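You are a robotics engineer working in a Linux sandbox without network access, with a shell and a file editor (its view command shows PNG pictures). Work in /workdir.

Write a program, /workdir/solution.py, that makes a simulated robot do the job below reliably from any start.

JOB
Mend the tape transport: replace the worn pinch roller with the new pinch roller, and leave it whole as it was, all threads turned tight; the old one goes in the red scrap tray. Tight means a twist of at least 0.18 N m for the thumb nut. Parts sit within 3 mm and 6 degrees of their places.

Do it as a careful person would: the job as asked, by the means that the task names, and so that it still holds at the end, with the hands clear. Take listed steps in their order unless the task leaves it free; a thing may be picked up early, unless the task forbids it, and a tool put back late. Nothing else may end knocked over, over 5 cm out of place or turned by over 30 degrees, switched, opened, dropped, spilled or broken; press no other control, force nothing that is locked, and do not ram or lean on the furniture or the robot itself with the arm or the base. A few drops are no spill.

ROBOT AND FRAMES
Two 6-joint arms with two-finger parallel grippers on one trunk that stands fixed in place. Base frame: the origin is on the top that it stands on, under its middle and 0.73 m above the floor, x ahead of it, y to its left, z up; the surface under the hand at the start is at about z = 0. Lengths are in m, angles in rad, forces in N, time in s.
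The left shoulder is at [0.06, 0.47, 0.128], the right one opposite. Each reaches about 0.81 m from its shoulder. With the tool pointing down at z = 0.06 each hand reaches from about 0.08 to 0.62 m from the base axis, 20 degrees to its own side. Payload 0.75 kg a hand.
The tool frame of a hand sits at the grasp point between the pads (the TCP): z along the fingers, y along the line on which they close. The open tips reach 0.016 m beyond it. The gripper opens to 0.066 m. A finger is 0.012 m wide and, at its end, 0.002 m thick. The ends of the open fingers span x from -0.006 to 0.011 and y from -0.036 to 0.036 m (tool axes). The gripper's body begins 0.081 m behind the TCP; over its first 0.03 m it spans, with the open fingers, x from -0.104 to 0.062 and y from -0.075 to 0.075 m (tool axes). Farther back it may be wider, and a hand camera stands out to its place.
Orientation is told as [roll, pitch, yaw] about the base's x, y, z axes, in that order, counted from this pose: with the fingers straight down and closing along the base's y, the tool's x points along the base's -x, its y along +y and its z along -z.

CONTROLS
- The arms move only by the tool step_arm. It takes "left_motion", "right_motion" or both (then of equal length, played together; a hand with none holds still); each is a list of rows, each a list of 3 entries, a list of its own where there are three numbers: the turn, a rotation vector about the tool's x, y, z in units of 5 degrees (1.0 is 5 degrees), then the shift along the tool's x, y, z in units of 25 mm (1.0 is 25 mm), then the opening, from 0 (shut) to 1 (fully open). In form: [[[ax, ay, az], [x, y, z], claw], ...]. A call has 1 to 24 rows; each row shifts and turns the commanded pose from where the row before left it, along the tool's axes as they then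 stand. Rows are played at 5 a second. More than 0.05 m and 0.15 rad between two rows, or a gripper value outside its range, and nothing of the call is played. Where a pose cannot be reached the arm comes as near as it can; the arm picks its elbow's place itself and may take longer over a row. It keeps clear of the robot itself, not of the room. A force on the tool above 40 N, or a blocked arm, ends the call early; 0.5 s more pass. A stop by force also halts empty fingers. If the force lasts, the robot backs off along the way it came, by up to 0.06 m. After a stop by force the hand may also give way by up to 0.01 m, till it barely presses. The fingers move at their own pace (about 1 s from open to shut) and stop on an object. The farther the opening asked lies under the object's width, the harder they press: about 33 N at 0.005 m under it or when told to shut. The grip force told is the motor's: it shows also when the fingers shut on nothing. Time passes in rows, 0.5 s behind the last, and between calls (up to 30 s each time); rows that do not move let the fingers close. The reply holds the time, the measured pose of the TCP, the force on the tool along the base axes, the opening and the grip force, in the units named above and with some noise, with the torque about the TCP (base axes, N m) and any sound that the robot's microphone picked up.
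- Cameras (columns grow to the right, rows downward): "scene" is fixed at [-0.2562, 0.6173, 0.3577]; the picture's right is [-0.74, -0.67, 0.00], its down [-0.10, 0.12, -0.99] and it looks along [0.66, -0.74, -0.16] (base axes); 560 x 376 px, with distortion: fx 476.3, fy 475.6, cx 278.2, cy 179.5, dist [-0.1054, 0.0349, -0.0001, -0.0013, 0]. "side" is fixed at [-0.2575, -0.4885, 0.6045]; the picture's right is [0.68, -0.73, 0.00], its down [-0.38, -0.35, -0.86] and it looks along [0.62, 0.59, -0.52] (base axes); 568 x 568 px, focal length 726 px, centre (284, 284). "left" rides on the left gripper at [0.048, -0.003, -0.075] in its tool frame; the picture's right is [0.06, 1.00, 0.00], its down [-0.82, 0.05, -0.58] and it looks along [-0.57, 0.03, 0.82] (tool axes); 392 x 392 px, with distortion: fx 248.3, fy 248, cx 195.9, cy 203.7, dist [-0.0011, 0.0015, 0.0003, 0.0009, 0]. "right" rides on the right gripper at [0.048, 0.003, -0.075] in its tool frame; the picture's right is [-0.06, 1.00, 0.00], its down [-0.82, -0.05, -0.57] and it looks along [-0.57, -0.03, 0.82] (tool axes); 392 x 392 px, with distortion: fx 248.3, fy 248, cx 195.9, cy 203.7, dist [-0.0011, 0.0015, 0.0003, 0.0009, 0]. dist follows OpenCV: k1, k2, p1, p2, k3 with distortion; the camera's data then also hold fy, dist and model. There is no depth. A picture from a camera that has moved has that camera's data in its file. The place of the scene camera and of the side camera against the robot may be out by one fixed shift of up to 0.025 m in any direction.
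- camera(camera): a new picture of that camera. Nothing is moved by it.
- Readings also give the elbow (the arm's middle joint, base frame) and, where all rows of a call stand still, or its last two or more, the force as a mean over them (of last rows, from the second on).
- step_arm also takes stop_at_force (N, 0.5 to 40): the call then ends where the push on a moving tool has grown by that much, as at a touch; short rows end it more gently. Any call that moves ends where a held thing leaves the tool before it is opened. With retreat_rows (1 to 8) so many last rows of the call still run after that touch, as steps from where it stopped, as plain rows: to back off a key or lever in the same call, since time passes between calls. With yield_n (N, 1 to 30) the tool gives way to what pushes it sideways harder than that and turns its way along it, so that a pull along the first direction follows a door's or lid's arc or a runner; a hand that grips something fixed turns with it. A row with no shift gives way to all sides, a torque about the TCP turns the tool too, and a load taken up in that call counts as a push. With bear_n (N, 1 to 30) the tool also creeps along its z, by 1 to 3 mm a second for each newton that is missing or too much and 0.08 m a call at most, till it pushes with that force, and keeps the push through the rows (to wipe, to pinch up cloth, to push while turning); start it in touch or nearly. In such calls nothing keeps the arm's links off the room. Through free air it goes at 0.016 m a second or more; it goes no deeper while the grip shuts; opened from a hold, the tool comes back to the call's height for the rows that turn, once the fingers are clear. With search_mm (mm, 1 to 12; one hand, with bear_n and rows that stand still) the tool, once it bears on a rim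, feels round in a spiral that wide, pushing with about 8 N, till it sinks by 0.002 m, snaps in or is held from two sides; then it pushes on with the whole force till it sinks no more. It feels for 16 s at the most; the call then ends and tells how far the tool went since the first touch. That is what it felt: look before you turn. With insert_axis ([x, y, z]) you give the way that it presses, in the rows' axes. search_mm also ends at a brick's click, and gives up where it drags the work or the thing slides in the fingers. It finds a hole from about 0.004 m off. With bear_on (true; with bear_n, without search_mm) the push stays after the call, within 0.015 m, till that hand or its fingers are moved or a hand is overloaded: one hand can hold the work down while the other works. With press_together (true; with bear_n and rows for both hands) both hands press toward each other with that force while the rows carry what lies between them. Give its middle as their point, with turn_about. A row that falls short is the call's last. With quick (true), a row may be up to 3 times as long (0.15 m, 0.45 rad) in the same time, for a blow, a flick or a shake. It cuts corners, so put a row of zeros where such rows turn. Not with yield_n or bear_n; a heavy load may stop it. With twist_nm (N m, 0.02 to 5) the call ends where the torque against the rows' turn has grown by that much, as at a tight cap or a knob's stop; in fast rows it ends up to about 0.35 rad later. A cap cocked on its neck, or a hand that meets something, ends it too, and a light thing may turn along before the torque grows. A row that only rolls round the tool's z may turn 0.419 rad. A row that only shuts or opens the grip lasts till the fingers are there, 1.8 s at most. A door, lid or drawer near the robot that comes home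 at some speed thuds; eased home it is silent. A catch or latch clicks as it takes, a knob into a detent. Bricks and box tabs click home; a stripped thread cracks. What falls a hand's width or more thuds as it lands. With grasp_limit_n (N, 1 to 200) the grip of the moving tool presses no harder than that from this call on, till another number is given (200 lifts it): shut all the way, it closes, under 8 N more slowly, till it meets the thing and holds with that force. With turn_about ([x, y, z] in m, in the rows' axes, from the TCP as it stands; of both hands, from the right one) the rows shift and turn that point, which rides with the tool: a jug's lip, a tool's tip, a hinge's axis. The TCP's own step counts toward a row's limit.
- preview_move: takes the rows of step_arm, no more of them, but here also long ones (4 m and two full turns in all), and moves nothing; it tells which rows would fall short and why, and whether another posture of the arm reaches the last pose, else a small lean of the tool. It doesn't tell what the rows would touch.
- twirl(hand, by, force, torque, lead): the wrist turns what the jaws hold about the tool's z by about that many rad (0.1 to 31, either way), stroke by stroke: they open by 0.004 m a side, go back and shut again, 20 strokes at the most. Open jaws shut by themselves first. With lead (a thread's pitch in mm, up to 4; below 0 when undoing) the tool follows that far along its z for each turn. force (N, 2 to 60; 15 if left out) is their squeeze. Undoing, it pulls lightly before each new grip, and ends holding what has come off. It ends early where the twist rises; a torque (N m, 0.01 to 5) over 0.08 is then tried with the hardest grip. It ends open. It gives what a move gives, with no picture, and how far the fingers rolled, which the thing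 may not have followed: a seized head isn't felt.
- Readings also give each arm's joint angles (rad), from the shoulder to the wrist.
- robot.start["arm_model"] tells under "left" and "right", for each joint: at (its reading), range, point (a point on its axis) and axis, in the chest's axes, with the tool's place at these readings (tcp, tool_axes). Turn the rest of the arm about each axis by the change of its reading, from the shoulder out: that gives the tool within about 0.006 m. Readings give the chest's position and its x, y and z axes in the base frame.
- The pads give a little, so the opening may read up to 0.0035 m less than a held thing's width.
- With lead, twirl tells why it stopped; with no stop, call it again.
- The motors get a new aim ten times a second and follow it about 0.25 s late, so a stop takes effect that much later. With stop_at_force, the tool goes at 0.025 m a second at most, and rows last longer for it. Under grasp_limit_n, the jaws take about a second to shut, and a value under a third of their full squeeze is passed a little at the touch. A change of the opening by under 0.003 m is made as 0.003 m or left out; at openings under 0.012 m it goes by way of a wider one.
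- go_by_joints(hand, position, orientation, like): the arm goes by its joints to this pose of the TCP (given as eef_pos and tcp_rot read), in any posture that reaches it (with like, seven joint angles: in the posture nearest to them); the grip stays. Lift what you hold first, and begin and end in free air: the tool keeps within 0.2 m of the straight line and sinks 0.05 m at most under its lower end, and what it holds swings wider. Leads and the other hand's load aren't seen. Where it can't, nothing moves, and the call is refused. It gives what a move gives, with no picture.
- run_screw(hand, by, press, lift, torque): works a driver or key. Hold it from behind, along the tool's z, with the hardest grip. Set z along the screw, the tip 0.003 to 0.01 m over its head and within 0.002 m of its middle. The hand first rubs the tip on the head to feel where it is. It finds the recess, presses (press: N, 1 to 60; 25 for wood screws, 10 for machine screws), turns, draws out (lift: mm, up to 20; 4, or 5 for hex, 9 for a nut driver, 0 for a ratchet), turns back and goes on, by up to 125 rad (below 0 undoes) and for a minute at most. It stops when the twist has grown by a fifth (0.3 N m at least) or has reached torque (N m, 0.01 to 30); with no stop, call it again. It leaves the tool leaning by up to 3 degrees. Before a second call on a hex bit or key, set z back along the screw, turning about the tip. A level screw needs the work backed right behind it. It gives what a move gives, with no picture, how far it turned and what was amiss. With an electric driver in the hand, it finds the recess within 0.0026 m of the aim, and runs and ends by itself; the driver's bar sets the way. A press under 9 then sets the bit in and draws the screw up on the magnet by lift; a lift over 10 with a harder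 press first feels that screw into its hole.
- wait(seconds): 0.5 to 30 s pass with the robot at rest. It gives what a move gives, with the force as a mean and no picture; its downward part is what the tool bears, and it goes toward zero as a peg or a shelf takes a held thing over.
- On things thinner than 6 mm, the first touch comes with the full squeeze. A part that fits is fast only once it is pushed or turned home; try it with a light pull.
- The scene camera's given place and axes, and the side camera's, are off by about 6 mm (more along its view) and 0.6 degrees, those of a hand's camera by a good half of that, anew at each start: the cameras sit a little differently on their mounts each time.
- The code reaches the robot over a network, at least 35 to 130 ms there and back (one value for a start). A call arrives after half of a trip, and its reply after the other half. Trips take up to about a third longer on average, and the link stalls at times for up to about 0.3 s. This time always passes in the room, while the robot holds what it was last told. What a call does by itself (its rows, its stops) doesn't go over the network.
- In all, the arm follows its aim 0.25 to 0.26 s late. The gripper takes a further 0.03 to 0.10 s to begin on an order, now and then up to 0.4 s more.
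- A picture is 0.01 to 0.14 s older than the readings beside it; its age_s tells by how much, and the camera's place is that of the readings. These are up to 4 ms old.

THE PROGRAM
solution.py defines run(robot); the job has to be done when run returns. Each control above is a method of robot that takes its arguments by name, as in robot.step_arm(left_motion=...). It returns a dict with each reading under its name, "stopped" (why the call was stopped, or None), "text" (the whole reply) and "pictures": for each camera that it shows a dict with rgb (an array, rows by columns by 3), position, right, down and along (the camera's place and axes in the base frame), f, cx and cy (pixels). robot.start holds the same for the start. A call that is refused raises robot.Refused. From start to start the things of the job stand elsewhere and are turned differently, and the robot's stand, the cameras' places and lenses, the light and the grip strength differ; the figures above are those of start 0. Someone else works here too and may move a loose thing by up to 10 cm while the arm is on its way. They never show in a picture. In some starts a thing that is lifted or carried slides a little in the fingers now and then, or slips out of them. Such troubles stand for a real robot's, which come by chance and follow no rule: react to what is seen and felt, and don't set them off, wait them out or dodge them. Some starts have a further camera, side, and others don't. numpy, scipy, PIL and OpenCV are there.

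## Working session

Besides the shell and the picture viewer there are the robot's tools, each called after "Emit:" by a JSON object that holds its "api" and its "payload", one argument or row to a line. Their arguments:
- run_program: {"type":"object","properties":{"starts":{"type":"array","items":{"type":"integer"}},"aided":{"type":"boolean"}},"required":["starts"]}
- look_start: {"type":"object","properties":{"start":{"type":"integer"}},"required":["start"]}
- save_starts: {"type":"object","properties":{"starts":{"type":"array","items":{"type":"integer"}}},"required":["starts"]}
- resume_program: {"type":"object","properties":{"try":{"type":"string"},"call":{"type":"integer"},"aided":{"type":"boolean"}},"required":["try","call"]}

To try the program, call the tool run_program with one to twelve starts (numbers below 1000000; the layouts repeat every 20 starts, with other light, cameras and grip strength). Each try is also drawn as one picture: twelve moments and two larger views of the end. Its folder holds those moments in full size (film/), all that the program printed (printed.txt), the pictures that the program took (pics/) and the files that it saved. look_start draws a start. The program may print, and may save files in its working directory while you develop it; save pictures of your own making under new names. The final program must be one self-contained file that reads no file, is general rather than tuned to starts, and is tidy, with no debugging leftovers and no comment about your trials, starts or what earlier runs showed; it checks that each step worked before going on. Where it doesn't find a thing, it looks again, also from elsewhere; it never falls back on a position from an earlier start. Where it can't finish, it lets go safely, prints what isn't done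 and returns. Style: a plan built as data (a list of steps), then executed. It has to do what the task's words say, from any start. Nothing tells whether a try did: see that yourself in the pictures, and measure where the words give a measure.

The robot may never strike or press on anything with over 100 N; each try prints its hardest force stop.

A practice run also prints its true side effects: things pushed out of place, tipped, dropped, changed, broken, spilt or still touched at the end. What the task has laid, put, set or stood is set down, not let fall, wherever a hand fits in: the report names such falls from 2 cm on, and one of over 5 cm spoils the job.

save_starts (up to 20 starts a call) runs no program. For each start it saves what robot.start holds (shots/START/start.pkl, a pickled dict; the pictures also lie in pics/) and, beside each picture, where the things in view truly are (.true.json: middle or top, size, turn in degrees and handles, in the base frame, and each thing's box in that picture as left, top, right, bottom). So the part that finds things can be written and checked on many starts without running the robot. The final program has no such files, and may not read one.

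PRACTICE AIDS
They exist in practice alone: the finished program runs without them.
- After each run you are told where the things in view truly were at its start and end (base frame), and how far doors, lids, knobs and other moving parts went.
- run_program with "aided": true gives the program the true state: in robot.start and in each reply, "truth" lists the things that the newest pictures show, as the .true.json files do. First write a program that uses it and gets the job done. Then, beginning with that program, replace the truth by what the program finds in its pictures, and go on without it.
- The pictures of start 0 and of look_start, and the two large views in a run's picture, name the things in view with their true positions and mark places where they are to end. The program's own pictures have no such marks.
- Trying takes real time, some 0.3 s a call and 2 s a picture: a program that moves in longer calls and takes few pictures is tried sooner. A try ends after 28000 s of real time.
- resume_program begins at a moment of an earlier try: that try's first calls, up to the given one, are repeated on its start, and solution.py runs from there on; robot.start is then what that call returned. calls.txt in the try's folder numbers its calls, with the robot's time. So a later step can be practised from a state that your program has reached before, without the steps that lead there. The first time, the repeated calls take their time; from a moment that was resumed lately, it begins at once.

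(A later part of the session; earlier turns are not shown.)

```bash
cd /workdir; cat src/c_arm.py
```

```text
# ---------------------------------------------------------------- arms

JOINTS = [0, 1, 3, 4, 5, 6]
FULL_OPENING = 0.066
DEAD_BAND = np.array([0.003, 0.0155, 0.0077, 0.003, 0.005, 0.003])
SHOULDER = np.eye(6)[1]
STIFFNESS = np.array([43, 265, 227, 10.4, 37, 10.4])
WRIST_LIMIT, HAND_LENGTH, FULL_STRETCH = 3.0, 0.2, 0.596
WANDER = spread(0.0007, 0.003)


class Arm:
    """One arm with soft joints, steered in the base frame.

    Its `errors` are learnt from its pictures: offsets of the joints, of the tool and of the arm's
    foot, and a remainder that holds only near the present pose.
    """

    def __init__(self, robot, side, sounds):
        self.robot, self.side, self.sounds = robot, side, sounds
        start = robot.start
        model = start["arm_model"][side]
        chest = pose(start["chest position"], np.array(start["chest axes"], float).T)
        self.zero = np.array(model["at"])[JOINTS]
        self.limits = np.array(model["range"])[JOINTS]
        self.axes = np.array(model["axis"])[JOINTS] @ chest[:3, :3].T
        self.axes /= norm(self.axes, axis=1, keepdims=True)
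        self.pivots = carry(chest, np.array(model["point"])[JOINTS])
        self.home = chest @ pose(model["tcp"], turn(turn_vector(np.array(model["tool_axes"]).T)))
        self.roll_sense = np.sign(self.axes[5] @ self.home[:3, 2])
        self.note(start)
        self.told_mount = self.mount = inv(self.told) @ View(start["pictures"][side]).camera
        self.errors, self.strain = np.zeros(24), -self.slack(self.joints)[0]
        self.acquainted, self.board_colour = False, None
        self.claw = min(1.0, self.opening / FULL_OPENING)

    # kinematics

    def forward(self, joints):
        """The tool's pose and its Jacobian, as the robot reckons them."""
        frame, axes, pivots = np.eye(4), [], []
        for axis, pivot, angle in zip(self.axes, self.pivots, joints - self.zero):
            axes.append(frame[:3, :3] @ axis)
            pivots.append(carry(frame, pivot))
            rotation = turn(axis * angle)
            frame = frame @ pose(pivot - rotation @ pivot, rotation)
        frame = frame @ self.home
        return frame, np.c_[np.cross(axes, frame[:3, 3] - pivots), axes].T

    def true_pose(self, joints, errors=None):
        """The same with the errors allowed for."""
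        errors = self.errors if errors is None else errors
        frame, jacobian = self.forward(joints + errors[:6])
        foot, tool = nudged(np.eye(4), errors[12:18]), nudged(np.eye(4), errors[6:12])
        return nudged(foot @ frame @ tool, errors[18:]), jacobian

    @staticmethod
    def solve(model, goal, joints):
        """Joints at which model(joints) is the goal, and whether they were found."""
        for _ in range(40):
            frame, jacobian = model(joints)
            miss = difference(goal, frame)
            if np.abs(miss).max() < 1e-5:
                return joints, True
            step = np.linalg.solve(jacobian.T @ jacobian + 1e-5 * np.eye(6), jacobian.T @ miss)
            joints = joints + step * min(1, 0.3 / np.abs(step).max())
        return joints, False

    def slack(self, joints):
        """How far the joints' aims have to lead them against gravity, and how much farther to move them."""
        out = norm(self.forward(joints)[0][:2, 3] - self.pivots[1, :2]) - 0.33
        return -0.06 * out * SHOULDER, DEAD_BAND + 0.028 * out * SHOULDER

    @property
    def frame(self):
        return self.true_pose(self.joints)[0]

    @property
    def wrist(self):
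        return -self.roll_sense * self.joints[5]

    # readings

    def note(self, reply):
        text = reply.get("text", "")
        self.hindrance = reply.get("stopped") or ("out of reach" if "out of reach" in text else "")
        self.sounds += [line for line in text.splitlines() if "heard" in line]
        axes = Rotation.from_euler("xyz", reply[self.side + "_tcp_rot"]).as_matrix() @ DOWN
        self.told = pose(reply[self.side + "_eef_pos"], axes)
        self.joints = self.solve(self.forward, self.told, np.array(reply[self.side + "_joint angles"])[JOINTS])[0]
        self.opening, self.torque = reply[self.side + "_gripper_width"], reply[self.side + "_torque"][2]

    def first_doubt(self):
        """Covariance of the errors before any picture."""
        joints = 0.03 ** 2 * np.eye(6)
        shift = self.forward(self.joints)[1][:3]
        gain = joints @ shift.T @ inv(shift @ joints @ shift.T + 0.007 ** 2 * np.eye(3))
        return block_diag(joints - gain @ shift @ joints, spread(0.0004, 0.006), spread(0.0015, 0.003), WANDER)

    def picture(self):
        view = View(self.robot.camera(camera=self.side)["pictures"][self.side])
        joints = self.solve(self.forward, view.camera @ inv(self.told_mount), self.joints)[0]
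        self.joints, self.strain = joints, self.strain + self.joints - joints
        if self.mount is self.told_mount and self.opening > FULL_OPENING - 0.002:
            self.find_fingers(view)
        view.camera = self.frame @ self.mount
        view.hide_fingers(self.mount, self.opening)
        return view

    def find_fingers(self, view):
        """Measures where the camera truly sits against the fingertips."""
        view.camera = self.told_mount
        fit = view.search([[Fingers(self.opening)]], [], block_diag(spread(0.003, 1e-5), STILL), 6, dark_to_light=True)
        if fit.support > 0.8:
            self.mount = fit.frames[0]

    def camera_slope(self):
        """How the camera's pose changes with each of the errors."""
        camera = self.frame @ self.mount
        return np.stack([difference(self.true_pose(self.joints, self.errors + 1e-5 * e)[0] @ self.mount, camera)
                         for e in np.eye(24)], 1) / 1e-5

    # motion

    def send(self, rows, **options):
        """Plays the rows. Returns whether nothing hindered them."""
        for first in range(0, len(rows), 24):
            try:
                self.note(self.robot.step_arm(**{self.side + "_motion": rows[first:first + 24]}, **options))
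            except self.robot.Refused as refusal:
                raise Trouble(f"a move was refused: {refusal}") from refusal
            if self.hindrance:
                self.strain = -self.slack(self.joints)[0]
                return False
        return True

    def play(self, track, touching=False, force=0.0, boldness=1.0, **options):
        """Leads the joints through the track, pushing each through its dead band first.

        The track holds joint angles, and plain numbers where the opening is to change. With a force the
        hand also bears up (or down, below zero) on its way. Returns whether it was played to its end.
        """
        began = last = self.joints
        sag, band = self.slack(last)
        asked, rows = self.forward(last + sag + self.strain)[0], []
        strain, moving = np.clip(self.strain, -band, band), np.zeros(6)
        bend = self.true_pose(self.joints)[1][2] * force / STIFFNESS * (0, 1, 1, 0, 0, 0)
        for entry in [last] * bool(norm(strain - self.strain) > 0.003 and not force) + list(track):
            if np.isscalar(entry):
                self.claw = float(np.clip(entry / FULL_OPENING, 0, 1))
                rows.append([[0, 0, 0], [0, 0, 0], self.claw])
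                continue
            way = entry - last
            if way[5] and not way[:5].any():
                shift, angle = np.zeros(3), np.array([0, 0, way[5] * self.roll_sense])
                goal, parts = asked @ pose(axes=turn(angle)), abs(way[5]) / 0.415
            else:
                (sag, band), push = self.slack(entry), np.clip(np.abs(way) / 0.001, 0, 1)
                strain = strain + boldness * push * (np.sign(way) * band - strain)
                moving = np.where(push > 0.5, np.sign(way), moving)
                goal = self.forward(entry + sag + strain + bend)[0]
                step = inv(asked) @ goal
                shift, angle = step[:3, 3], turn_vector(step[:3, :3])
                parts = max(norm(shift) / 0.049, norm(angle) / 0.148, np.abs(way[1:3]).max() / 0.075)
            parts = max(1, int(np.ceil(parts)))
            rows += [[(np.degrees(angle / parts) / 5).tolist(),
                      (turn(-angle * i / parts) @ shift / parts / 0.025).tolist(), self.claw] for i in range(parts)]
            asked, last = goal, entry
        if not self.send(rows, **options):
            return False
        sag, band = self.slack(self.joints)
        self.strain = self.solve(self.forward, asked, last)[0] - self.joints - sag
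        if not touching:
            slid = (np.abs(self.joints - began) > 0.002) & (moving != 0)
            self.strain = np.where(slid, moving * band, np.clip(self.strain, -band, band))
        return True

    def reach(self, goal, near=None):
        """Joints that put the tool at the goal."""
        joints, reached = self.solve(self.true_pose, goal, self.joints if near is None else near)
        if not reached:
            raise Trouble(f"the {self.side} arm cannot reach {goal[:3, 3].round(3)}")
        return joints

    def can_take(self, goal):
        """Whether the joints have room for this pose."""
        if abs(self.wrist_for(goal)) > WRIST_LIMIT - 0.2:
            return False
        if tilt_of(goal) < 0.2:
            return True
        joints, reached = self.solve(self.true_pose, goal, self.rolled(self.wrist_for(goal)))
        room = np.minimum(joints - self.limits[:, 0], self.limits[:, 1] - joints)
        return reached and joints[4] > 0.35 and room.min() > 0.2

    def stretch(self, frame):
        """Distance from the shoulder to the wrist when the fingers work on something at this place."""
        return norm(frame[:3, 3] + (0, 0, HAND_LENGTH + 0.035) - self.pivots[1])

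    def drawn_in(self, goal):
        """The goal, moved level toward the shoulder as far as it lies out of reach."""
        offset = goal[:3, 3] - HAND_LENGTH * goal[:3, 2] - self.pivots[1]
        share = np.sqrt(max(FULL_STRETCH ** 2 - offset[2] ** 2, 0.01)) / norm(offset[:2])
        return nudged(goal, np.r_[offset[:2] * min(0, share - 1), np.zeros(4)])

    def bearing(self, frame):
        x, y = frame[:2, 3] - self.pivots[0, :2]
        return np.arctan2(y, x)

    def wrist_for(self, goal):
        """The wrist's angle at the goal, counted anticlockwise from above."""
        return wrapped(self.wrist + yaw_of(goal) - yaw_of(self.frame) - self.bearing(goal) + self.bearing(self.frame))

    def track(self, legs):
        """Joints, row by row, along straight legs given as (tool pose, speed)."""
        frame, joints, track = self.frame, self.joints, []
        for goal, speed in legs:
            goal = self.drawn_in(goal)
            shift, swing = goal[:3, 3] - frame[:3, 3], wrapped(yaw_of(goal) - yaw_of(frame))
            wrist = swing - self.roll_sense * joints[5] - self.bearing(goal) + self.bearing(frame)
            swing += wrapped(wrist) - wrist
            lean = turn_vector(turn((0, 0, -swing)) @ goal[:3, :3] @ frame[:3, :3].T)
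            count = max(1, int(np.ceil(max(norm(shift) / (0.2 * speed), (abs(swing) + norm(lean)) / 0.135))))
            steps = np.ones(count) if count < 3 else np.r_[0.5, np.ones(count - 1), 0.4, 0.1]
            for part in np.cumsum(steps) / steps.sum():
                axes = turn((0, 0, part * swing)) @ turn(part * lean) @ frame[:3, :3]
                joints = self.reach(pose(frame[:3, 3] + part * shift, axes), joints)
                joints[5] = np.clip(joints[5], -WRIST_LIMIT, WRIST_LIMIT)
                track.append(joints)
            frame = goal
        return track

    def move(self, *legs, opening=None, **options):
        if opening is not None:
            self.claw = float(np.clip(opening / FULL_OPENING, 0, 1))
        track = self.track(legs)
        return self.play(track + track[-1:], **options)

    def settle(self, goal, within, height_within=0.0015, point=(0, 0, 0), lever=0.03):
        """Trims a point of the tool onto its goal, mostly with the joints that stick least.

        The lever is how far from that point a turn about the upright matters.
        """
        weights = np.array([1, 1, within / height_within, 0.04, 0.04, 1.5 * lever])
        for attempt in range(5):
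            frame, jacobian = self.true_pose(self.joints)
            miss = difference(goal @ pose(point), frame @ pose(point))
            if (norm(miss[:2]) < within and abs(miss[2]) < height_within and norm(miss[3:5]) < 0.025
                    and abs(miss[5]) * lever < within):
                return
            jacobian[:3] += np.cross(jacobian[3:].T, frame[:3, :3] @ point).T
            options = []
            for used in ([0, 4, 5], [0, 1, 4, 5], [0, 1, 2, 3, 4, 5]):
                step = np.zeros(6)
                step[used] = np.linalg.lstsq(weights[:, None] * jacobian[:, used], weights * miss, rcond=None)[0]
                options.append((norm(weights * (miss - jacobian @ step)) + 0.6 * within * len(used), step))
            step = min(options, key=lambda option: option[0])[1]
            if not self.play([self.joints + 0.9 * step], boldness=0.9 ** attempt):
                return

    def rolled(self, angle, joints=None):
        """The joints with the wrist alone set to this angle."""
        return np.r_[(self.joints if joints is None else joints)[:5], -self.roll_sense * angle]

    def twist(self, angle):
        """Turns the wrist's aim clockwise by a small angle, on top of what it bears already."""
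        before = self.joints[5]
        if self.send([[[0, 0, np.degrees(angle) / 5], [0, 0, 0], self.claw], [[0, 0, 0], [0, 0, 0], self.claw]]):
            self.strain[5] += self.roll_sense * angle - (self.joints[5] - before)
```

```bash
cd /workdir; cat src/d_world.py
```

```text
# ---------------------------------------------------------------- the things

BOARD_TOP, DECK_TOP, STUD_TOP, POST_STEP, POST_TOP, TRAY_FLOOR = 0.009, 0.045, 0.122, 0.065, 0.071, 0.004
STUDS = {"left": (0.0, 0.082), "right": (0.0, -0.082)}
POST = (-0.014, -0.028)
ROLLER_HEIGHT = 0.0163
WIDE = (20, 12, 7, 4, 3)


class Part(Body):
    """A part that slides onto upright pins of the deck.

    `seat` is its place there, `entries` the heights at which it meets the pins and their steps,
    `width` what the grip reads on it, and `tips` how high above its underside the fingertips take it.
    The fingers open to its `span` to pass it.
    """

    def __init__(self, name, shapes, tint, seat, entries, width, tips=0.003):
        super().__init__(name, shapes, tint)
        self.seat, self.entries, self.width, self.tips = level(*seat), entries, width, tips
        self.holes = np.array([(0, 0, 0)] if self.round else [(*stud, 0) for stud in STUDS.values()])
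        self.span, self.turns_out = min(FULL_OPENING, width + 0.013), 0.0

    def lying(self, quarters, yaw=0.0):
        """Its pose on a floor at the origin, tipped over by so many quarter turns."""
        height = (self.centre[2], self.radius, self.height - self.centre[2])[abs(quarters)]
        return level(0, 0, height, yaw) @ pitched(quarters * np.pi / 2) @ pose(-self.centre)

    def attitudes(self):
        """The poses in which it may be found on a floor. A plain ring is the same either way up."""
        if self.untouched or not self.astray:
            return [self.lying(0)]
        if len(self.shapes) == 1:
            return [self.lying(0)] + [self.lying(1, yaw) for yaw in AROUND[AROUND < 0]]
        return [self.lying(0), self.lying(2)] + [self.lying(1, yaw) for yaw in AROUND]


def make_deck():
    shapes = [Box(0, 0, 0.1493, 0.239, 0.011, 0.0447, 0.006),
              Box(0.015, 0.030, 0.016, 0.058, DECK_TOP, 0.060, drawn=False),
              Disc(0.009, POST[1], 0.003, DECK_TOP, 0.072, drawn=False),
              Disc(*POST, 0.004, DECK_TOP, POST_STEP, drawn=False),
              Disc(*POST, 0.0025, POST_STEP, POST_TOP, drawn=False)]
    for side in (-1, 1):
        shapes += [Disc(0.0527, side * 0.085, 0.0181, DECK_TOP, 0.0505),
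                   Disc(0.0527, side * 0.085, 0.004, 0.0505, 0.063, drawn=False),
                   Disc(0.065, side * 0.110, 0.0032, DECK_TOP, 0.046),
                   Disc(-0.065, side * 0.110, 0.0032, DECK_TOP, 0.046)]
    for stud in STUDS.values():
        shapes += [Disc(*stud, 0.0107, DECK_TOP, 0.052),
                   Disc(*stud, 0.007, 0.052, 0.076, drawn=False),
                   Disc(*stud, 0.011, 0.076, 0.081),
                   Disc(*stud, 0.003, 0.081, STUD_TOP)]
    return Body("tape transport", shapes)


def make_tray():
    walls = [Box(side * 0.039, 0, 0.003, 0.081, 0, 0.021, drawn=False) for side in (-1, 1)]
    walls += [Box(0, side * 0.039, 0.081, 0.003, 0, 0.021, drawn=False) for side in (-1, 1)]
    floor = Box(0, 0, 0.08, 0.08, 0, TRAY_FLOOR, drawn=False)
    return Body("scrap tray", [floor, Rim(0, 0, 0.082, 0.082, 0.001, 0.0215, 0.004)] + walls, (0.88, 0.17, -0.2))


def make_parts():
    def holes(top):
        return [Disc(*stud, 0.0038, top - 0.001, top) for stud in STUDS.values()]

    cover = [Box(0, 0, 0.0557, 0.2075, 0, 0.0124)] + holes(0.0124)
    shield = [Box(0, 0, 0.0514, 0.2, 0, 0.0043), Box(0, 0, 0.0074, 0.0695, 0.0043, 0.0147, 0.01)] + holes(0.0043)
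    cap = [Disc(0, 0, 0.012, 0, 0.0093), Disc(0, 0, 0.0105, 0.0093, 0.011)]
    roller = [Disc(0, 0, 0.017, 0, ROLLER_HEIGHT, (0.0087,))]
    nut = [Disc(0, 0, 0.01365, 0.0044, 0.0144, (0.0031,)), Disc(0, 0, 0.007, 0, 0.0044)]
    spacer = [Disc(0, 0, 0.0091, 0, 0.0142, (0.0036,))]
    parts = [Part("cover", cover, (-0.1, 0.21, 1.0), (0, 0, 0.099), [STUD_TOP], 0.055),
             Part("shield", shield, (0.33, -0.27, 0.3), (0, 0, 0.081), [STUD_TOP], 0.0074, 0.0065),
             Part("cap", cap, (-0.07, 0.12, 1.0), (*POST, POST_STEP), [POST_TOP], 0.023, 0.0025),
             Part("worn roller", roller, (0.07, 0.0, 0.5), (*POST, 0.048), [POST_TOP, POST_STEP], 0.0328),
             Part("new roller", roller, (-0.08, 0.24, -0.65), (*POST, 0.048), [POST_TOP, POST_STEP], 0.0325)]
    for side, stud in STUDS.items():
        parts += [Part(f"{side} nut", nut, (0.22, -0.65, 0.6), (*stud, 0.111), [STUD_TOP], 0.0269),
                  Part(f"{side} spacer", spacer, (-0.79, 0.95, 0.0), (*stud, 0.085), [STUD_TOP], 0.0168)]
    return {part.name: part for part in parts}


class World:
    """What is believed about the arms and the things, kept up to date from the pictures.

    `doubt` is the covariance of the left arm's errors, the right arm's, and the poses of board and deck.
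    """

    BLOCKS = {"left": slice(0, 24), "right": slice(24, 48)}
    REMAINDERS = {"left": slice(18, 24), "right": slice(42, 48)}
    FIXED, DECK = slice(48, 60), slice(54, 60)

    def __init__(self, arms):
        self.arms, self.last_seen = arms, {}
        self.board = Body("board", [Box(0, 0, 0.32, 0.66, 0, BOARD_TOP, 0.012)])
        self.deck, self.tray, self.parts = make_deck(), make_tray(), make_parts()
        for part in self.parts.values():
            if part.name != "new roller":
                part.carrier, part.local = self.deck, part.seat
        feet = [Disc(*arm.pivots[0, :2], 0.11, 0, 0.2) for arm in arms.values()]
        self.fixtures = [Body("table and robot", [Box(0, 0, 3, 3, -0.1, 0), Disc(0, 0, 0.07, 0, 0.5), *feet]),
                         Body("leaflet", [Box(0.28, 0, 0.21, 0.44, 0, 0.27)])]
        self.fixtures[1].carrier = self.board
        self.doubt = block_diag(*[arm.first_doubt() for arm in arms.values()], np.zeros((12, 12)))

    def bodies(self, but=None):
        things = [thing for thing in (self.tray, *self.parts.values()) if thing.carrier is not None]
        return [self.board, self.deck] + [thing for thing in things if not thing.astray and thing is not but]

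    def held_by(self, arm):
        return next((part for part in self.parts.values() if part.carrier is arm), None)

    def loosen(self, block, doubt):
        self.doubt[block, block] += doubt

    def shake_deck(self, shift):
        """Allows for the deck having slid about this far on the board."""
        self.loosen(self.DECK, spread((shift, shift, 0), (0, 0, 8 * shift)))

    # the camera against board and deck

    def forget_remainder(self, arm):
        """The arm's local error fades as it moves away from where it last looked."""
        gone = norm(difference(arm.frame, self.last_seen.get(arm.side, arm.frame)) * np.repeat([1, 0.1], 3))
        keep, fade = 0.9 * np.exp(-gone / 0.1), np.ones(60)
        fade[self.REMAINDERS[arm.side]] = keep
        arm.errors[18:] *= keep
        self.doubt *= np.outer(fade, fade)
        self.loosen(self.REMAINDERS[arm.side], (1 - keep ** 2) * WANDER)
        self.last_seen[arm.side] = arm.frame

    def slope(self, arm):
        slope = np.zeros((18, 60))
        slope[:6, self.BLOCKS[arm.side]], slope[6:, self.FIXED] = arm.camera_slope(), np.eye(12)
        return slope

    def fit_scene(self, view, arm, tries, reaches=WIDE[1:]):
        """Fits camera, board and deck together."""
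        whole = [self.deck] + [part for part in self.parts.values() if part.carrier is self.deck and part.untouched]
        others = [body for body in self.bodies()[1:] if body not in whole]
        slope = self.slope(arm)
        return view.search([[self.board], whole], others, slope @ self.doubt @ slope.T, tries, reaches)

    @staticmethod
    def misses_deck(fit):
        on_deck = fit.hits[fit.owners == 2]
        return len(on_deck) >= 30 and on_deck.mean() <= 0.6

    def convincing(self, fit):
        return fit.hits.sum() >= 20 and fit.support > 0.6 and not self.misses_deck(fit)

    def learn(self, view, arm, fit):
        slope = self.slope(arm)
        before = slope @ self.doubt @ slope.T
        gain = self.doubt @ slope.T @ inv(before)
        self.doubt = self.doubt - gain @ (before - fit.covariance) @ gain.T
        self.doubt = (self.doubt + self.doubt.T) / 2
        for _ in range(3):
            now = arm.frame @ arm.mount, self.board.frame, self.deck.frame
            change = gain @ np.concatenate([difference(*pair) for pair in zip(fit.frames, now)])
            for side, block in self.BLOCKS.items():
                self.arms[side].errors += change[block]
            for body, shift in zip((self.board, self.deck), change[self.FIXED].reshape(2, 6)):
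                body.put(nudged(body.frame, shift))
        view.camera = arm.frame @ arm.mount

    def look(self, arm):
        """Takes a picture and learns from it. The view is `puzzling` if the deck is not where it should be."""
        self.forget_remainder(arm)
        self.shake_deck(0.0002)
        view = arm.picture()
        fit = self.fit_scene(view, arm, 1 if arm.acquainted else 20)
        if not self.convincing(fit) and len(fit.hits) >= 30:
            doubt = self.doubt.copy()
            self.shake_deck(0.006)
            self.loosen(self.REMAINDERS[arm.side], 9 * WANDER)
            wider = self.fit_scene(view, arm, 20, WIDE)
            if self.convincing(wider):
                fit = wider
            else:
                self.doubt = doubt
        view.puzzling = self.misses_deck(fit)
        if self.convincing(fit):
            self.learn(view, arm, fit)
            arm.acquainted = True
        points = carry(self.board.frame, self.board.top_points((0.3, 0.5, 0.7, 0.9)))
        colour = view.colour(points, self.bodies()[1:])
        arm.board_colour = view.board_colour = arm.board_colour if colour is None else colour
        return view

    def find_deck(self, view, arm, with_board):
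        """Searches a whole picture for the deck, alone or in the middle of its board. Returns whether it is there."""
        movers, faces = [self.deck], [(self.deck.face, DECK_TOP)]
        if with_board:
            cover = self.parts["cover"]
            movers.append(self.board)
            faces += [(self.board.face, BOARD_TOP), (cover.face, cover.seat[2, 3] + cover.height)]
            together = np.kron(np.ones((2, 2)), spread((0.015, 0.015, 0.001), (0.002, 0.002, 0.06)))
            apart = block_diag(STILL, spread((0.001, 0.001, 1e-4), (0.001, 0.001, 0.005)))
            self.doubt[self.FIXED, self.FIXED] = together + apart
        else:
            self.shake_deck(0.006)
        known, fits = self.deck.frame, []
        for x, y, yaw in view.sweep(faces, (0.35, 0), 0.5, np.radians(np.arange(-60, 61, 5)), 0.004, 1.5)[:6]:
            for body in movers:
                body.put(level(x, y, known[2, 3], yaw))
            fits.append((self.fit_scene(view, arm, 4, WIDE), self.deck.frame))
        fit, frame = max(fits, key=lambda pair: pair[0].merit, default=(None, None))
        found = fit is not None and fit.support > 0.7 and fit.hits[fit.owners == 2].sum() >= 100
        for body in movers:
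            body.put(frame if found else known)
        if found:
            self.learn(view, arm, fit)
        return found

    # single things

    def floors(self, thing):
        """The bodies that the thing could lie on, with the heights of their tops over the table."""
        flat = [body for body in self.bodies(thing) if not body.round and body.carrier not in self.arms.values()]
        return [(body, (inv(self.board.frame) @ body.frame)[2, 3] + body.shapes[0].top) for body in flat]

    def floor_under(self, thing, point):
        """Height over the table of what the thing would lie on at this point."""
        def is_over(body):
            return np.all(np.abs(carry(inv(body.frame), point)[:2]) < body.shapes[0].high[:2])

        return max([top for body, top in self.floors(thing) if is_over(body)], default=0.0)

    def is_on_pins(self, thing, frame):
        if thing is self.tray:
            return False
        local = inv(self.deck.frame @ thing.seat) @ frame
        return local[2, 2] > 0.95 and np.abs(carry(local, thing.holes) - thing.holes)[:, :2].max() < 0.003

    def seat_doubt(self, part):
        turns = (0.01, 0.01, 0.001) if part.round else (0.04, 0.01, 0.006)
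        return spread((0.0006, 0.0006, 0.005), turns, self.deck.frame)

    def guesses(self, view, thing, centre, span, floor, perch):
        """Poses at which the picture's edges suggest the thing, this far above a floor of that height."""
        height = self.board.frame[2, 3] + floor + perch
        if not thing.round:
            yaws = yaw_of(thing.frame) + np.radians(np.arange(-90, 90, 5))
            places = view.sweep([(thing.face, height + thing.face.top)], centre, span, yaws, 0.003, 1.0)
            return [level(x, y, height, yaw) for x, y, yaw in places]
        steps = np.arange(0.02 - span, span, 0.04)
        corners = np.array([(x, y, 0) for x in (-0.02, 0.02) for y in (-0.02, 0.02)])
        tiles = [np.array([centre[0] + x, centre[1] + y, height]) for x in steps for y in steps]
        tiles = [tile for tile in tiles if view.shows(view.project(tile + corners)).any()
                 and any(abs(self.floor_under(thing, point) - floor) < 0.002 for point in tile + corners)]
        return view.scan(thing, [pose(tile) @ attitude for tile in tiles for attitude in thing.attitudes()], 0.021)

    def ways_to_lie(self, thing, frame, floor):
        """The poses, each with its doubt, in which a thing seen like this can rest at that level."""
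        centre, ways = carry(frame, thing.centre), []
        swing = 0.001 if thing.round and tilt_of(frame) < 0.1 else 0.08
        if abs(self.floor_under(thing, centre) - floor) < 0.002:
            ways.append((frame, spread((0.004, 0.004, 0.0006), (0.004, 0.004, swing))))
        place = carry(inv(self.board.frame), centre)[:2]
        beyond = np.abs(place) - self.board.face.high[:2]
        if thing.round and tilt_of(frame) < 0.1 and floor == BOARD_TOP and -0.008 < beyond.max() < thing.radius:
            outward = self.board.frame[:3, :2] @ (np.sign(place) * (beyond == beyond.max()))
            hinge, lean = np.cross((0, 0, 1), outward), np.arcsin(min(0.8, BOARD_TOP / (1.3 * thing.radius)))
            leaning = nudged(frame @ pose(thing.centre), np.r_[0, 0, -0.002, hinge * lean]) @ pose(-thing.centre)
            ways.append((leaning, spread((0.004, 0.004, 0.0015), 0.1 * np.abs(hinge) + (0.03, 0.03, 0.001))))
        return ways

    def could_be(self, view, thing, frame):
        """Whether there is room for the thing at this pose, and the colour there is the thing's."""
        others = self.bodies(thing)
        inside = carry(frame, thing.top_points((0, 0.3, 0.6)) * (1, 1, 0) + thing.centre)
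        if any(body.distance(inside).min() < -0.001 for body in others[2 * self.is_on_pins(thing, frame):]):
            return False
        colour = view.colour(carry(frame, thing.top_points((0.7, 0.85))), others)
        if colour is None or view.board_colour is None:
            return colour is not None
        ratio = np.log((colour + 3) / (view.board_colour + 3))
        return norm(ratio[[0, 2]] - ratio[1] - thing.tint[:2]) < 0.55 and ratio[1] < thing.tint[2]

    def accept(self, view, thing, fits, support):
        """Takes over the best of the fits that show the thing. Returns whether there is one."""
        for fit in sorted(fits, key=lambda fit: -fit.merit):
            frame = fit.frames[1]
            if fit.support > support and fit.hits.sum() >= 38 * support and self.could_be(view, thing, frame):
                thing.put(frame, self.deck if self.is_on_pins(thing, frame) else self.board)
                return True
        return False

    def refit(self, view, thing):
        """Looks for a loose thing just where it is thought to lie."""
        tilt = tilt_of(inv(self.board.frame) @ thing.frame)
        lean = 0.03 if 0.1 < tilt < 1.45 else 0.003
        doubt = spread((0.004, 0.004, 0.0005), (lean, lean, 0.001 if thing.round and tilt < 1 else 0.05))
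        return any(self.accept(view, thing, [view.locate(thing, self.bodies(thing), doubt, tries)], support)
                   for tries, support in ((2, 0.72), (12, 0.52)))

    def find(self, view, thing, centre, span):
        """Searches the picture for a loose thing, within the span of a point of the base frame."""
        def fitted(frame, doubt):
            known = thing.local
            thing.put(frame, thing.carrier)
            fit, thing.local = view.locate(thing, self.bodies(thing), doubt, 3 if thing.round else 10), known
            return fit

        floors, perches, fits, askew = {0.0, BOARD_TOP}, [0.0] + [ROLLER_HEIGHT] * (thing.name == "cap"), [], []
        fallen = thing.astray and not thing.untouched
        if not thing.untouched:
            floors |= {round(top, 3) for _, top in self.floors(thing)}
            fits.append(fitted(self.deck.frame @ thing.seat, self.seat_doubt(thing)))
        for floor, perch in product(floors, perches):
            guesses = self.guesses(view, thing, centre, span, floor, perch)[:150]
            ways = (way for guess in guesses for way in self.ways_to_lie(thing, guess, floor))
            ways = list(islice((way for way in ways if self.could_be(view, thing, way[0])), 12 if fallen else 6))
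            fits += [fitted(*way) for way in ways]
            askew += [(frame, doubt + spread(0.003 if thing.round else 0.012, 0.15)) for frame, doubt in ways[:2]]
        if fallen and max(fits, key=lambda fit: fit.merit).support < 0.88:
            fits += [fitted(*way) for way in askew]
        return self.accept(view, thing, fits, 0.72)

    def refit_held(self, view, arm, part):
        """Measures how the part sits in the fingers. Returns whether it was seen there."""
        for slide, swing, tries, support in ((0.0015, 0.01 if part.round else 0.03, 2, 0.8), (0.005, 0.2, 40, 0.7)):
            doubt = spread((slide, 0.0003, slide), (0.004, swing, 0.001 if part.round else 0.006), arm.frame)
            fit = view.locate(part, self.bodies(part), doubt, tries)
            if fit.support > support and fit.hits.sum() >= 14:
                part.put(fit.frames[1], arm)
                return True
        return False

    def gap_to_seat(self, view, part):
        """How far above its seat a part on the pins is seen, or None where it is not seen."""
        part.carrier, part.local = self.deck, part.seat
        fit = view.locate(part, self.bodies(part), self.seat_doubt(part), 12)
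        if fit.support < 0.7 or fit.hits.sum() < 14:
            return None
        return carry(inv(part.frame) @ fit.frames[1], part.holes)[:, 2].max()
```

```bash
cd /workdir; sed -n 1,380p src/e_job.py
```

```text
# ---------------------------------------------------------------- the job

REACH = 0.585
HIGH, LOW = 0.155, 0.050
STROKE = 2.9
THREAD_TURNS, PITCH = 6.15, 0.001
BINDS, HOLDS, TIGHT = 0.11, 0.22, 0.27
FAVOURED_YAWS = (0.0, 1.2, -1.2, 2.4, -2.4, 0.0)
LOOKOUTS = [(0, 0.17), (-1.3, 0.2), (1.3, 0.2), (0, 0.27), (-2.2, 0.24), (2.2, 0.24)]
PROBES = [(0, 0)] * 2 + [(r * np.cos(a), r * np.sin(a)) for r in (0.0012, 0.0024) for a in TURN * np.arange(5) * 0.4]


def gripper_points(opening):
    """Points on the fingers, the gripper's body and its camera, in the tool's frame."""
    points = [(x, side * (opening / 2 + out), TIP - up) for side in (-1, 1)
              for up in (0, 0.005, 0.012, 0.02, 0.03, 0.045, 0.06)
              for x in (-0.001 - 0.23 * up, 0.004, min(0.0095 + 0.25 * up, 0.023))
              for out in (0, 0.003 + 0.27 * up)]
    points += [(x, y, -0.08) for x in np.linspace(-0.035, 0.06, 6) for y in np.linspace(-0.075, 0.075, 9)]
    points += [(x, y, -0.105) for x in (-0.06, -0.08, -0.104) for y in (-0.02, 0, 0.02)]
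    return np.array(points + [(x, y, -0.058) for x in (0.035, 0.05, 0.065) for y in (-0.02, 0, 0.02)])


def grasps_on(part, frame, lead):
    """Tool poses, in the part's frame, that take it at this pose, `lead` along the pads from the wrist's axis.

    A part that has toppled is taken with the tool leaning, so that leaning the other way turns it up.
    """
    up = frame[2, :3]
    if not part.round:
        yaws = np.array([-1, 1]) * np.pi / 2
    else:
        yaws = AROUND if tilt_of(frame) < 0.15 else np.arctan2(up[1], up[0]) + np.array([0, np.pi])
    if up[2] > 0.7 or not part.round:
        return [hand(0, 0, part.tips + TIP, yaw) @ pose((-lead, 0, 0)) for yaw in yaws]
    grasps = [hand(*part.centre, yaw) @ pitched(lean)
              @ pose((0.003 * np.sin(2 * lean) - 0.0043, 0, 0.002 + 0.003 * np.sin(lean) ** 8 - TIP))
              for yaw in yaws for lean in np.radians([-135, -90, -45, 45, 90, 135, 180])]
    return [grasp for grasp in grasps if (frame @ grasp)[2, 2] < -0.62]


def sits_well(part, allowance=0.0):
    """Whether a held part is straight and deep enough in the fingers to be put on."""
    x, _, z = part.local[:3, 3]
    return (part.local[2, 2] < -np.cos(0.09 + 20 * allowance) and abs(x - 0.003) < 0.0055 + allowance
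            and abs(z - TIP - part.tips - 0.0005) < 0.0037 + allowance)


class Job:
    def __init__(self, robot):
        self.sounds = []
        self.arms = {side: Arm(robot, side, self.sounds) for side in ("left", "right")}
        self.world = World(self.arms)
        self.board, self.deck, self.tray = self.world.board, self.world.deck, self.world.tray
        self.parts = self.world.parts
        self.idle_torques = {side: [0.09] * 3 for side in self.arms}
        self.resting, self.favoured_yaw = set(), 0.0

    # which arm, and how it gets there

    def arms_for(self, *frames):
        """The arms that reach all these places, or come nearest; the one nearer to the transport first."""
        arms = sorted(self.arms.values(), key=lambda arm: arm.stretch(self.deck.frame))
        limits = [max(REACH, min(arm.stretch(frame) for arm in arms)) for frame in frames]
        return [arm for arm in arms if all(arm.stretch(frame) <= limit for frame, limit in zip(frames, limits))]

    def arm_for(self, frame, *further):
        """The arm for this place, if possible one that reaches the further places too."""
        return (self.arms_for(frame, *further) or self.arms_for(frame))[0]

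    def holder_of(self, part):
        return part.carrier if part.carrier in self.arms.values() else None

    def rest(self, arm):
        if arm.side not in self.resting:
            self.cruise(arm, hand(0.27, 0.7 * arm.pivots[0, 1], 0.24), FULL_OPENING)
            self.resting.add(arm.side)

    def travel(self, arm, goal, opening=None):
        """Moves this arm to the goal once the other is out of the way."""
        self.rest(next(other for other in self.arms.values() if other is not arm))
        self.resting.discard(arm.side)
        self.cruise(arm, goal, opening)

    def cruise(self, arm, goal, opening):
        """Up, across and down, high enough to clear what lies between."""
        load, start = self.world.held_by(arm), arm.frame
        path = carry(inv(self.deck.frame), np.linspace(start[:3, 3], goal[:3, 3], 20)) * (1, 1, 0) + (0, 0, 0.03)
        room = 0.025 + (load.radius if load else 0.015) + 0.2 * max(tilt_of(start), tilt_of(goal))
        height = HIGH if self.deck.face.distance(path).min() < room else LOW
        height += self.board.frame[2, 3] + max(TIP, load.local[2, 3] if load else 0)
        up, over = (hand(*end[:2, 3], max(height, end[2, 3]), yaw_of(end)) for end in (start, goal))
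        legs = [(up, 0.1)] * int(norm(difference(up, start) * np.repeat([1, 0.04], 3)) > 0.004)
        legs += [(over, 0.15 if load else 0.2)] + [(goal, 0.1)] * (not np.allclose(over, goal))
        if norm((goal - start)[:2, 3]) < 0.012 and norm(difference(goal, start)[3:]) < 0.2:
            legs = [(goal, 0.1)]
        self.move(arm, *legs, opening=None if load else opening)

    def move(self, arm, *legs, **options):
        """Leads the tool along the legs. Only a move that is meant to touch may end at a force."""
        arm.move(*legs, **options)
        self.check_hold(arm)
        if arm.hindrance and not (options.get("touching") and "force" in arm.hindrance):
            raise Trouble(f"the {arm.side} arm was hindered: {arm.hindrance}")

    def check_hold(self, arm):
        part = self.world.held_by(arm)
        if part and (arm.opening < part.width - 0.004 or "left the tool" in arm.hindrance):
            self.write_off(part)
            raise Trouble(f"the {part.name} slipped out of the fingers")

    def write_off(self, part):
        """Notes that the part, with what rides on it, has fallen somewhere below."""
        for lost in [rider for rider in self.parts.values() if rider.carrier is part] + [part]:
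            place = lost.frame[:3, 3]
            height = self.board.frame[2, 3] + self.world.floor_under(lost, place)
            if self.world.is_on_pins(lost, lost.frame):
                height = (self.deck.frame @ lost.seat)[2, 3]
            lost.put(level(*place[:2], height, 0 if lost.round else yaw_of(lost.frame)), self.board)
            lost.astray, lost.untouched = True, False
        self.world.shake_deck(0.001)

    def effort(self, arm, tool, opening, thing):
        """What a tool pose costs in nearness to other things and in turning away from the favoured side."""
        points = carry(tool, gripper_points(opening))
        others = [body for body in self.world.bodies(thing) + self.world.fixtures if body.carrier not in (arm, thing)]
        gaps = np.array([body.distance(points) for body in others])
        crowding = (np.maximum(0, 0.006 - gaps) ** 2).sum() / 0.003 ** 2
        yaw = wrapped(yaw_of(tool) - yaw_of(self.deck.frame) - self.favoured_yaw)
        return crowding + 0.3 * abs(yaw) + 1000 * (not arm.can_take(tool))

    def best_grasp(self, arm, part, frame, lead=0.003):
        """The cost and the pose, in the part's frame, of the best grasp on a part that lies like this."""
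        def cost(grasp):
            askew = np.arccos(np.clip(-grasp[2, 2], -1, 1))
            stranded = not part.round and not arm.can_take(self.deck.frame @ part.seat @ grasp)
            return self.effort(arm, frame @ grasp, part.span, part) + 40 * askew + 10 * stranded

        return min(((cost(grasp), grasp) for grasp in grasps_on(part, frame, lead)), key=lambda pair: pair[0])

    # looking

    def look(self, arm):
        """A picture, from which the place of a held part is measured too."""
        view, part = self.world.look(arm), self.world.held_by(arm)
        if part:
            view.shows_load = self.world.refit_held(view, arm, part)
            self.check_hold(arm)
        return view

    def look_at_deck(self, arm):
        view = self.look(arm)
        if view.puzzling:
            raise Trouble("the transport is not where it was")
        return view

    def look_around(self, arm, point, first=0):
        """Views of the surroundings of a point, from one side after another."""
        for yaw, height in np.roll(LOOKOUTS, -first, 0):
            yaw += self.favoured_yaw
            ahead = -0.01 if self.world.held_by(arm) else 0.2 * height
            place = point[:2] - ahead * np.array([np.cos(yaw), np.sin(yaw)])
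            tool = arm.drawn_in(hand(*np.clip(place, (0.2, -1), (0.42, 1)), height, yaw))
            if arm.can_take(tool):
                self.travel(arm, tool, FULL_OPENING)
                yield self.look(arm)

    def look_closely(self, arm, thing, swing=0.0):
        """A view of a thing from just above it, turned by about this much from the favoured side."""
        def cost(tool):
            miss = abs(wrapped(yaw_of(tool) - yaw_of(arm.frame) - swing))
            return self.effort(arm, tool, FULL_OPENING, thing) + miss * bool(swing)

        yaws = AROUND if thing.round else yaw_of(thing.frame) + np.array([-1, 1]) * np.pi / 2
        place = carry(thing.frame, thing.centre) + (0, 0, 0.053 + TIP)
        self.travel(arm, min((hand(*place, yaw) for yaw in yaws), key=cost), FULL_OPENING)
        return self.look(arm)

    def seek(self, thing, first=0):
        """Searches for a loose thing: where it was last, then all about the board."""
        ahead = 0.07 if thing is self.tray else -0.13
        points = [carry(self.board.frame, (x, y, 0)) for x in (ahead, -ahead) for y in (-0.24, 0.24)]
        for point in [thing.frame[:3, 3]] * (thing.carrier is not None) + points:
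            for view in self.look_around(self.arm_for(pose(point)), point, first):
                if self.world.find(view, thing, point, 0.22):
                    return
        raise Trouble(f"the {thing.name} is not to be found")

    def spot(self, part, *further):
        """Makes sure, from close by, where a loose part lies."""
        for again in range(5):
            believed = part.frame[:3, 3]
            view = self.look_closely(self.arm_for(part.frame, *further), part)
            if not part.astray and self.world.refit(view, part):
                return
            part.astray = True
            if not (self.world.find(view, part, believed, 0.14) or again and self.world.refit(view, part)):
                self.seek(part, again)
            elif norm(part.frame[:3, 3] - believed) < 0.025:
                part.astray = False
                return
        raise Trouble(f"the {part.name} is not seen clearly")

    def inspect(self, arm, part, within):
        """Whether a part on the pins is seen this near to its seat, from here or from two other sides."""
        gaps = []
        for swing in (0, 2.0, 2.0):
            view = self.look_closely(arm, part, swing) if swing else self.look(arm)
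            gap = self.world.gap_to_seat(view, part)
            if gap is not None:
                if gap < within:
                    return True
                gaps.append(gap)
        if gaps:
            part.local = raised(part.seat, np.median(gaps))
        else:
            self.write_off(part)
        return False

    def steer(self, arm, aim, within, height_within=0.0015, thing=None):
        """Brings the tool to aim(), which each new picture may shift."""
        load = self.world.held_by(arm)
        point, lever = (load.local[:3, 3], 0.015 if load.round else 0.082) if load else (np.zeros(3), 0.03)
        for _ in range(4):
            view = self.look_at_deck(arm)
            if thing is not None and thing.carrier is self.board and not self.world.refit(view, thing):
                raise Trouble(f"the {thing.name} is not where it was")
            miss = norm(difference(aim(), arm.frame)[:3] * (1, 1, 0.5))
            if miss > 0.005:
                self.move(arm, (aim(), 0.04))
            arm.settle(aim(), within, height_within, point, lever)
            self.check_hold(arm)
            if miss < 6 * within:
                return

    # taking and leaving

    def surround(self, arm, part, lead=0.003):
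        """Puts the open fingers round a part."""
        _, grasp = self.best_grasp(arm, part, part.frame, lead)
        clear = 0.009 + (part.height - part.tips if part.frame[2, 2] > 0.7 else part.radius)
        self.travel(arm, raised(part.frame @ grasp, clear), part.span)
        self.steer(arm, lambda: raised(part.frame @ grasp, clear), 0.001, 0.004, part)
        self.move(arm, (part.frame @ grasp, 0.04))
        self.steer(arm, lambda: part.frame @ grasp, 0.0007, 0.0012)

    def close_on(self, arm, part):
        """Shuts the fingers on the part, which they centre between them."""
        local = inv(arm.frame) @ part.frame
        arm.play([0.0], touching=True)
        if abs(arm.opening - part.width) > 0.002:
            raise Trouble(f"the fingers missed the {part.name}")
        local[1, 3] -= carry(local, part.centre)[1]
        part.carrier, part.local, part.untouched = arm, local, False

    def draw(self, arm, distance, most_force):
        """Draws a held part straight up in short steps, harder while it sticks. Returns whether it came."""
        start, force, risen = arm.frame, 0.0, 0.0
        while risen < distance and force <= most_force:
            arm.play([arm.reach(raised(start, risen + 0.004))] * 2, touching=True, force=force)
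            self.check_hold(arm)
            before, risen = risen, arm.frame[2, 3] - start[2, 3]
            force += 2.5 * (risen - before < 0.0015)
        arm.play([arm.joints], touching=True)
        self.world.shake_deck(0.001)
        return risen >= distance

    def lift(self, arm, part, from_pins):
        """Lifts a gripped part clear and makes sure that it has come along."""
        rise = 0.025
        if from_pins:
            rise = part.entries[0] + 0.012 - (inv(self.deck.frame) @ part.frame)[2, 3]
        self.move(arm, (raised(arm.frame, max(rise, 0.005)), 0.03))
        if not self.look(arm).shows_load:
            raise Trouble(f"the {part.name} is not seen in the fingers")

    def take(self, arm, part):
        on_pins = part.carrier is self.deck
        self.surround(arm, part)
        self.close_on(arm, part)
        if on_pins and not self.draw(arm, 0.005, 12):
            part.carrier, part.local = self.deck, part.seat
            raise Trouble(f"the {part.name} does not come off")
        self.lift(arm, part, on_pins)

    def let_go(self, arm, part, carrier):
        """Opens the fingers and draws them back, till the part is well in view."""
        part.put(part.frame, carrier)
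        arm.play([arm.joints, part.span], touching=True)
        start = arm.frame
        self.move(arm, (raised(start, 0.016), 0.05), (raised(start, 0.04), 0.1))

    def set_down(self, arm, part, place, watch=None):
        """Sets the held part down on a floor at place(), as nearly upright as the tool can lean."""
        lean = np.arctan2(part.local[0, 2], -part.local[2, 2])
        quarters = int(np.sign(lean) * np.ceil((abs(lean) - 1.0) / (np.pi / 2)))
        pitch = (lean - quarters * np.pi / 2) * (abs(lean) > 0.3)
        across = 0 if part.round else yaw_of(pose(axes=DOWN) @ part.local)

        def aim(spin, height):
            tool = hand(0, 0, height, yaw_of(place()) + spin - across) @ pitched(pitch)
            shift = carry(place() @ part.lying(quarters), part.centre) - tool[:3, :3] @ carry(part.local, part.centre)
            return pose(shift) @ tool

        def cost(spin):
            next_grasp = self.best_grasp(arm, part, place() @ part.lying(-quarters, spin))[0] if quarters else 0
            return self.effort(arm, aim(spin, 0), part.span, part) + next_grasp

        spin = min(AROUND if part.round else (0, np.pi), key=cost)
        hover = 0.03 if watch else 0.014
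        self.travel(arm, aim(spin, hover))
        self.steer(arm, lambda: aim(spin, hover), 0.002, 0.004, watch)
        self.move(arm, (aim(spin, 0.005), 0.04), (aim(spin, -0.001), 0.02), touching=True)
        lying = place() @ part.lying(-quarters, spin)
        lying[:2, 3] += (carry(part.frame, part.centre) - carry(lying, part.centre))[:2]
        self.let_go(arm, part, self.board)
        part.put(lying, self.board)
        if pitch or not self.world.refit(self.look(arm), part):
            part.astray = True
            self.spot(part)

    def free_place(self, part, arms):
        """A clear place on the board that all these arms reach, in the board's frame."""
        if part.round:
            places = [level(x, y, BOARD_TOP) for x in (-0.128, 0.12) for y in np.linspace(-0.3, 0.3, 61)]
        else:
            places = [level(0.015, side * y, BOARD_TOP, np.pi / 2) for side in (-1, 1) for y in (0.285, 0.19)]
        others = [body for body in self.world.bodies(part)[1:] if body.carrier is not part]

        def cost(place):
            frame = self.board.frame @ place
            points = carry(frame, part.top_points((0.5, 1)) * (1, 1, 0.5))
            gaps = [body.distance(points).min() for body in others]
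            crowding = sum(max(0, (0.03 if body.round else 0.018) - gap) for body, gap in zip(others, gaps))
            stretch = max(arm.stretch(frame) for arm in arms)
            shared = len(self.arms_for(frame)) > len(arms)
            awkward = 100 * (stretch > REACH) + 5 * (stretch < 0.25) + abs(stretch - 0.31)
            return 1000 * crowding + awkward + 0.5 * shared + 2 * (place[0, 3] > 0.1)

        return min(places, key=cost)

    def park(self, arm, part, *other_arms):
        """Sets a held part down on the board, within reach of the other arms too."""
        place = self.free_place(part, {arm, *other_arms})
        self.set_down(arm, part, lambda: self.board.frame @ place)

    def fetch(self, part, *further):
        """Gets the part into a hand, which it returns."""
        if not self.holder_of(part):
            if part.carrier is self.board:
                self.spot(part, *further)
            self.take(self.arm_for(part.frame, *further), part)
        return self.holder_of(part)

    def bring(self, part, goal):
        """Gets the part well into a hand that reaches the goal, by way of the board where need be."""
        for _ in range(6):
            arm = self.fetch(part, goal)
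            if arm not in self.arms_for(goal):
                self.park(arm, part, *self.arms.values())
            elif sits_well(part):
                return arm
            else:
                self.park(arm, part)
        raise Trouble(f"the {part.name} cannot be gripped well")

    # putting on

    def height_of(self, part):
        """Height of the part's highest hole, in the deck's frame."""
        return carry(inv(self.deck.frame) @ part.frame, part.holes)[:, 2].max()

    def enter(self, arm, part):
        """Gets a held part onto its pins. Returns the tool's pose for each height of the part."""
        def cost(spin):
            tool = self.deck.frame @ part.seat @ level(0, 0, 0, spin) @ inv(part.local)
            return self.effort(arm, tool, part.span, part)

        def aim(height, probe=(0, 0)):
            return self.deck.frame @ level(*(part.seat[:2, 3] + probe), height, spin) @ inv(part.local)
```

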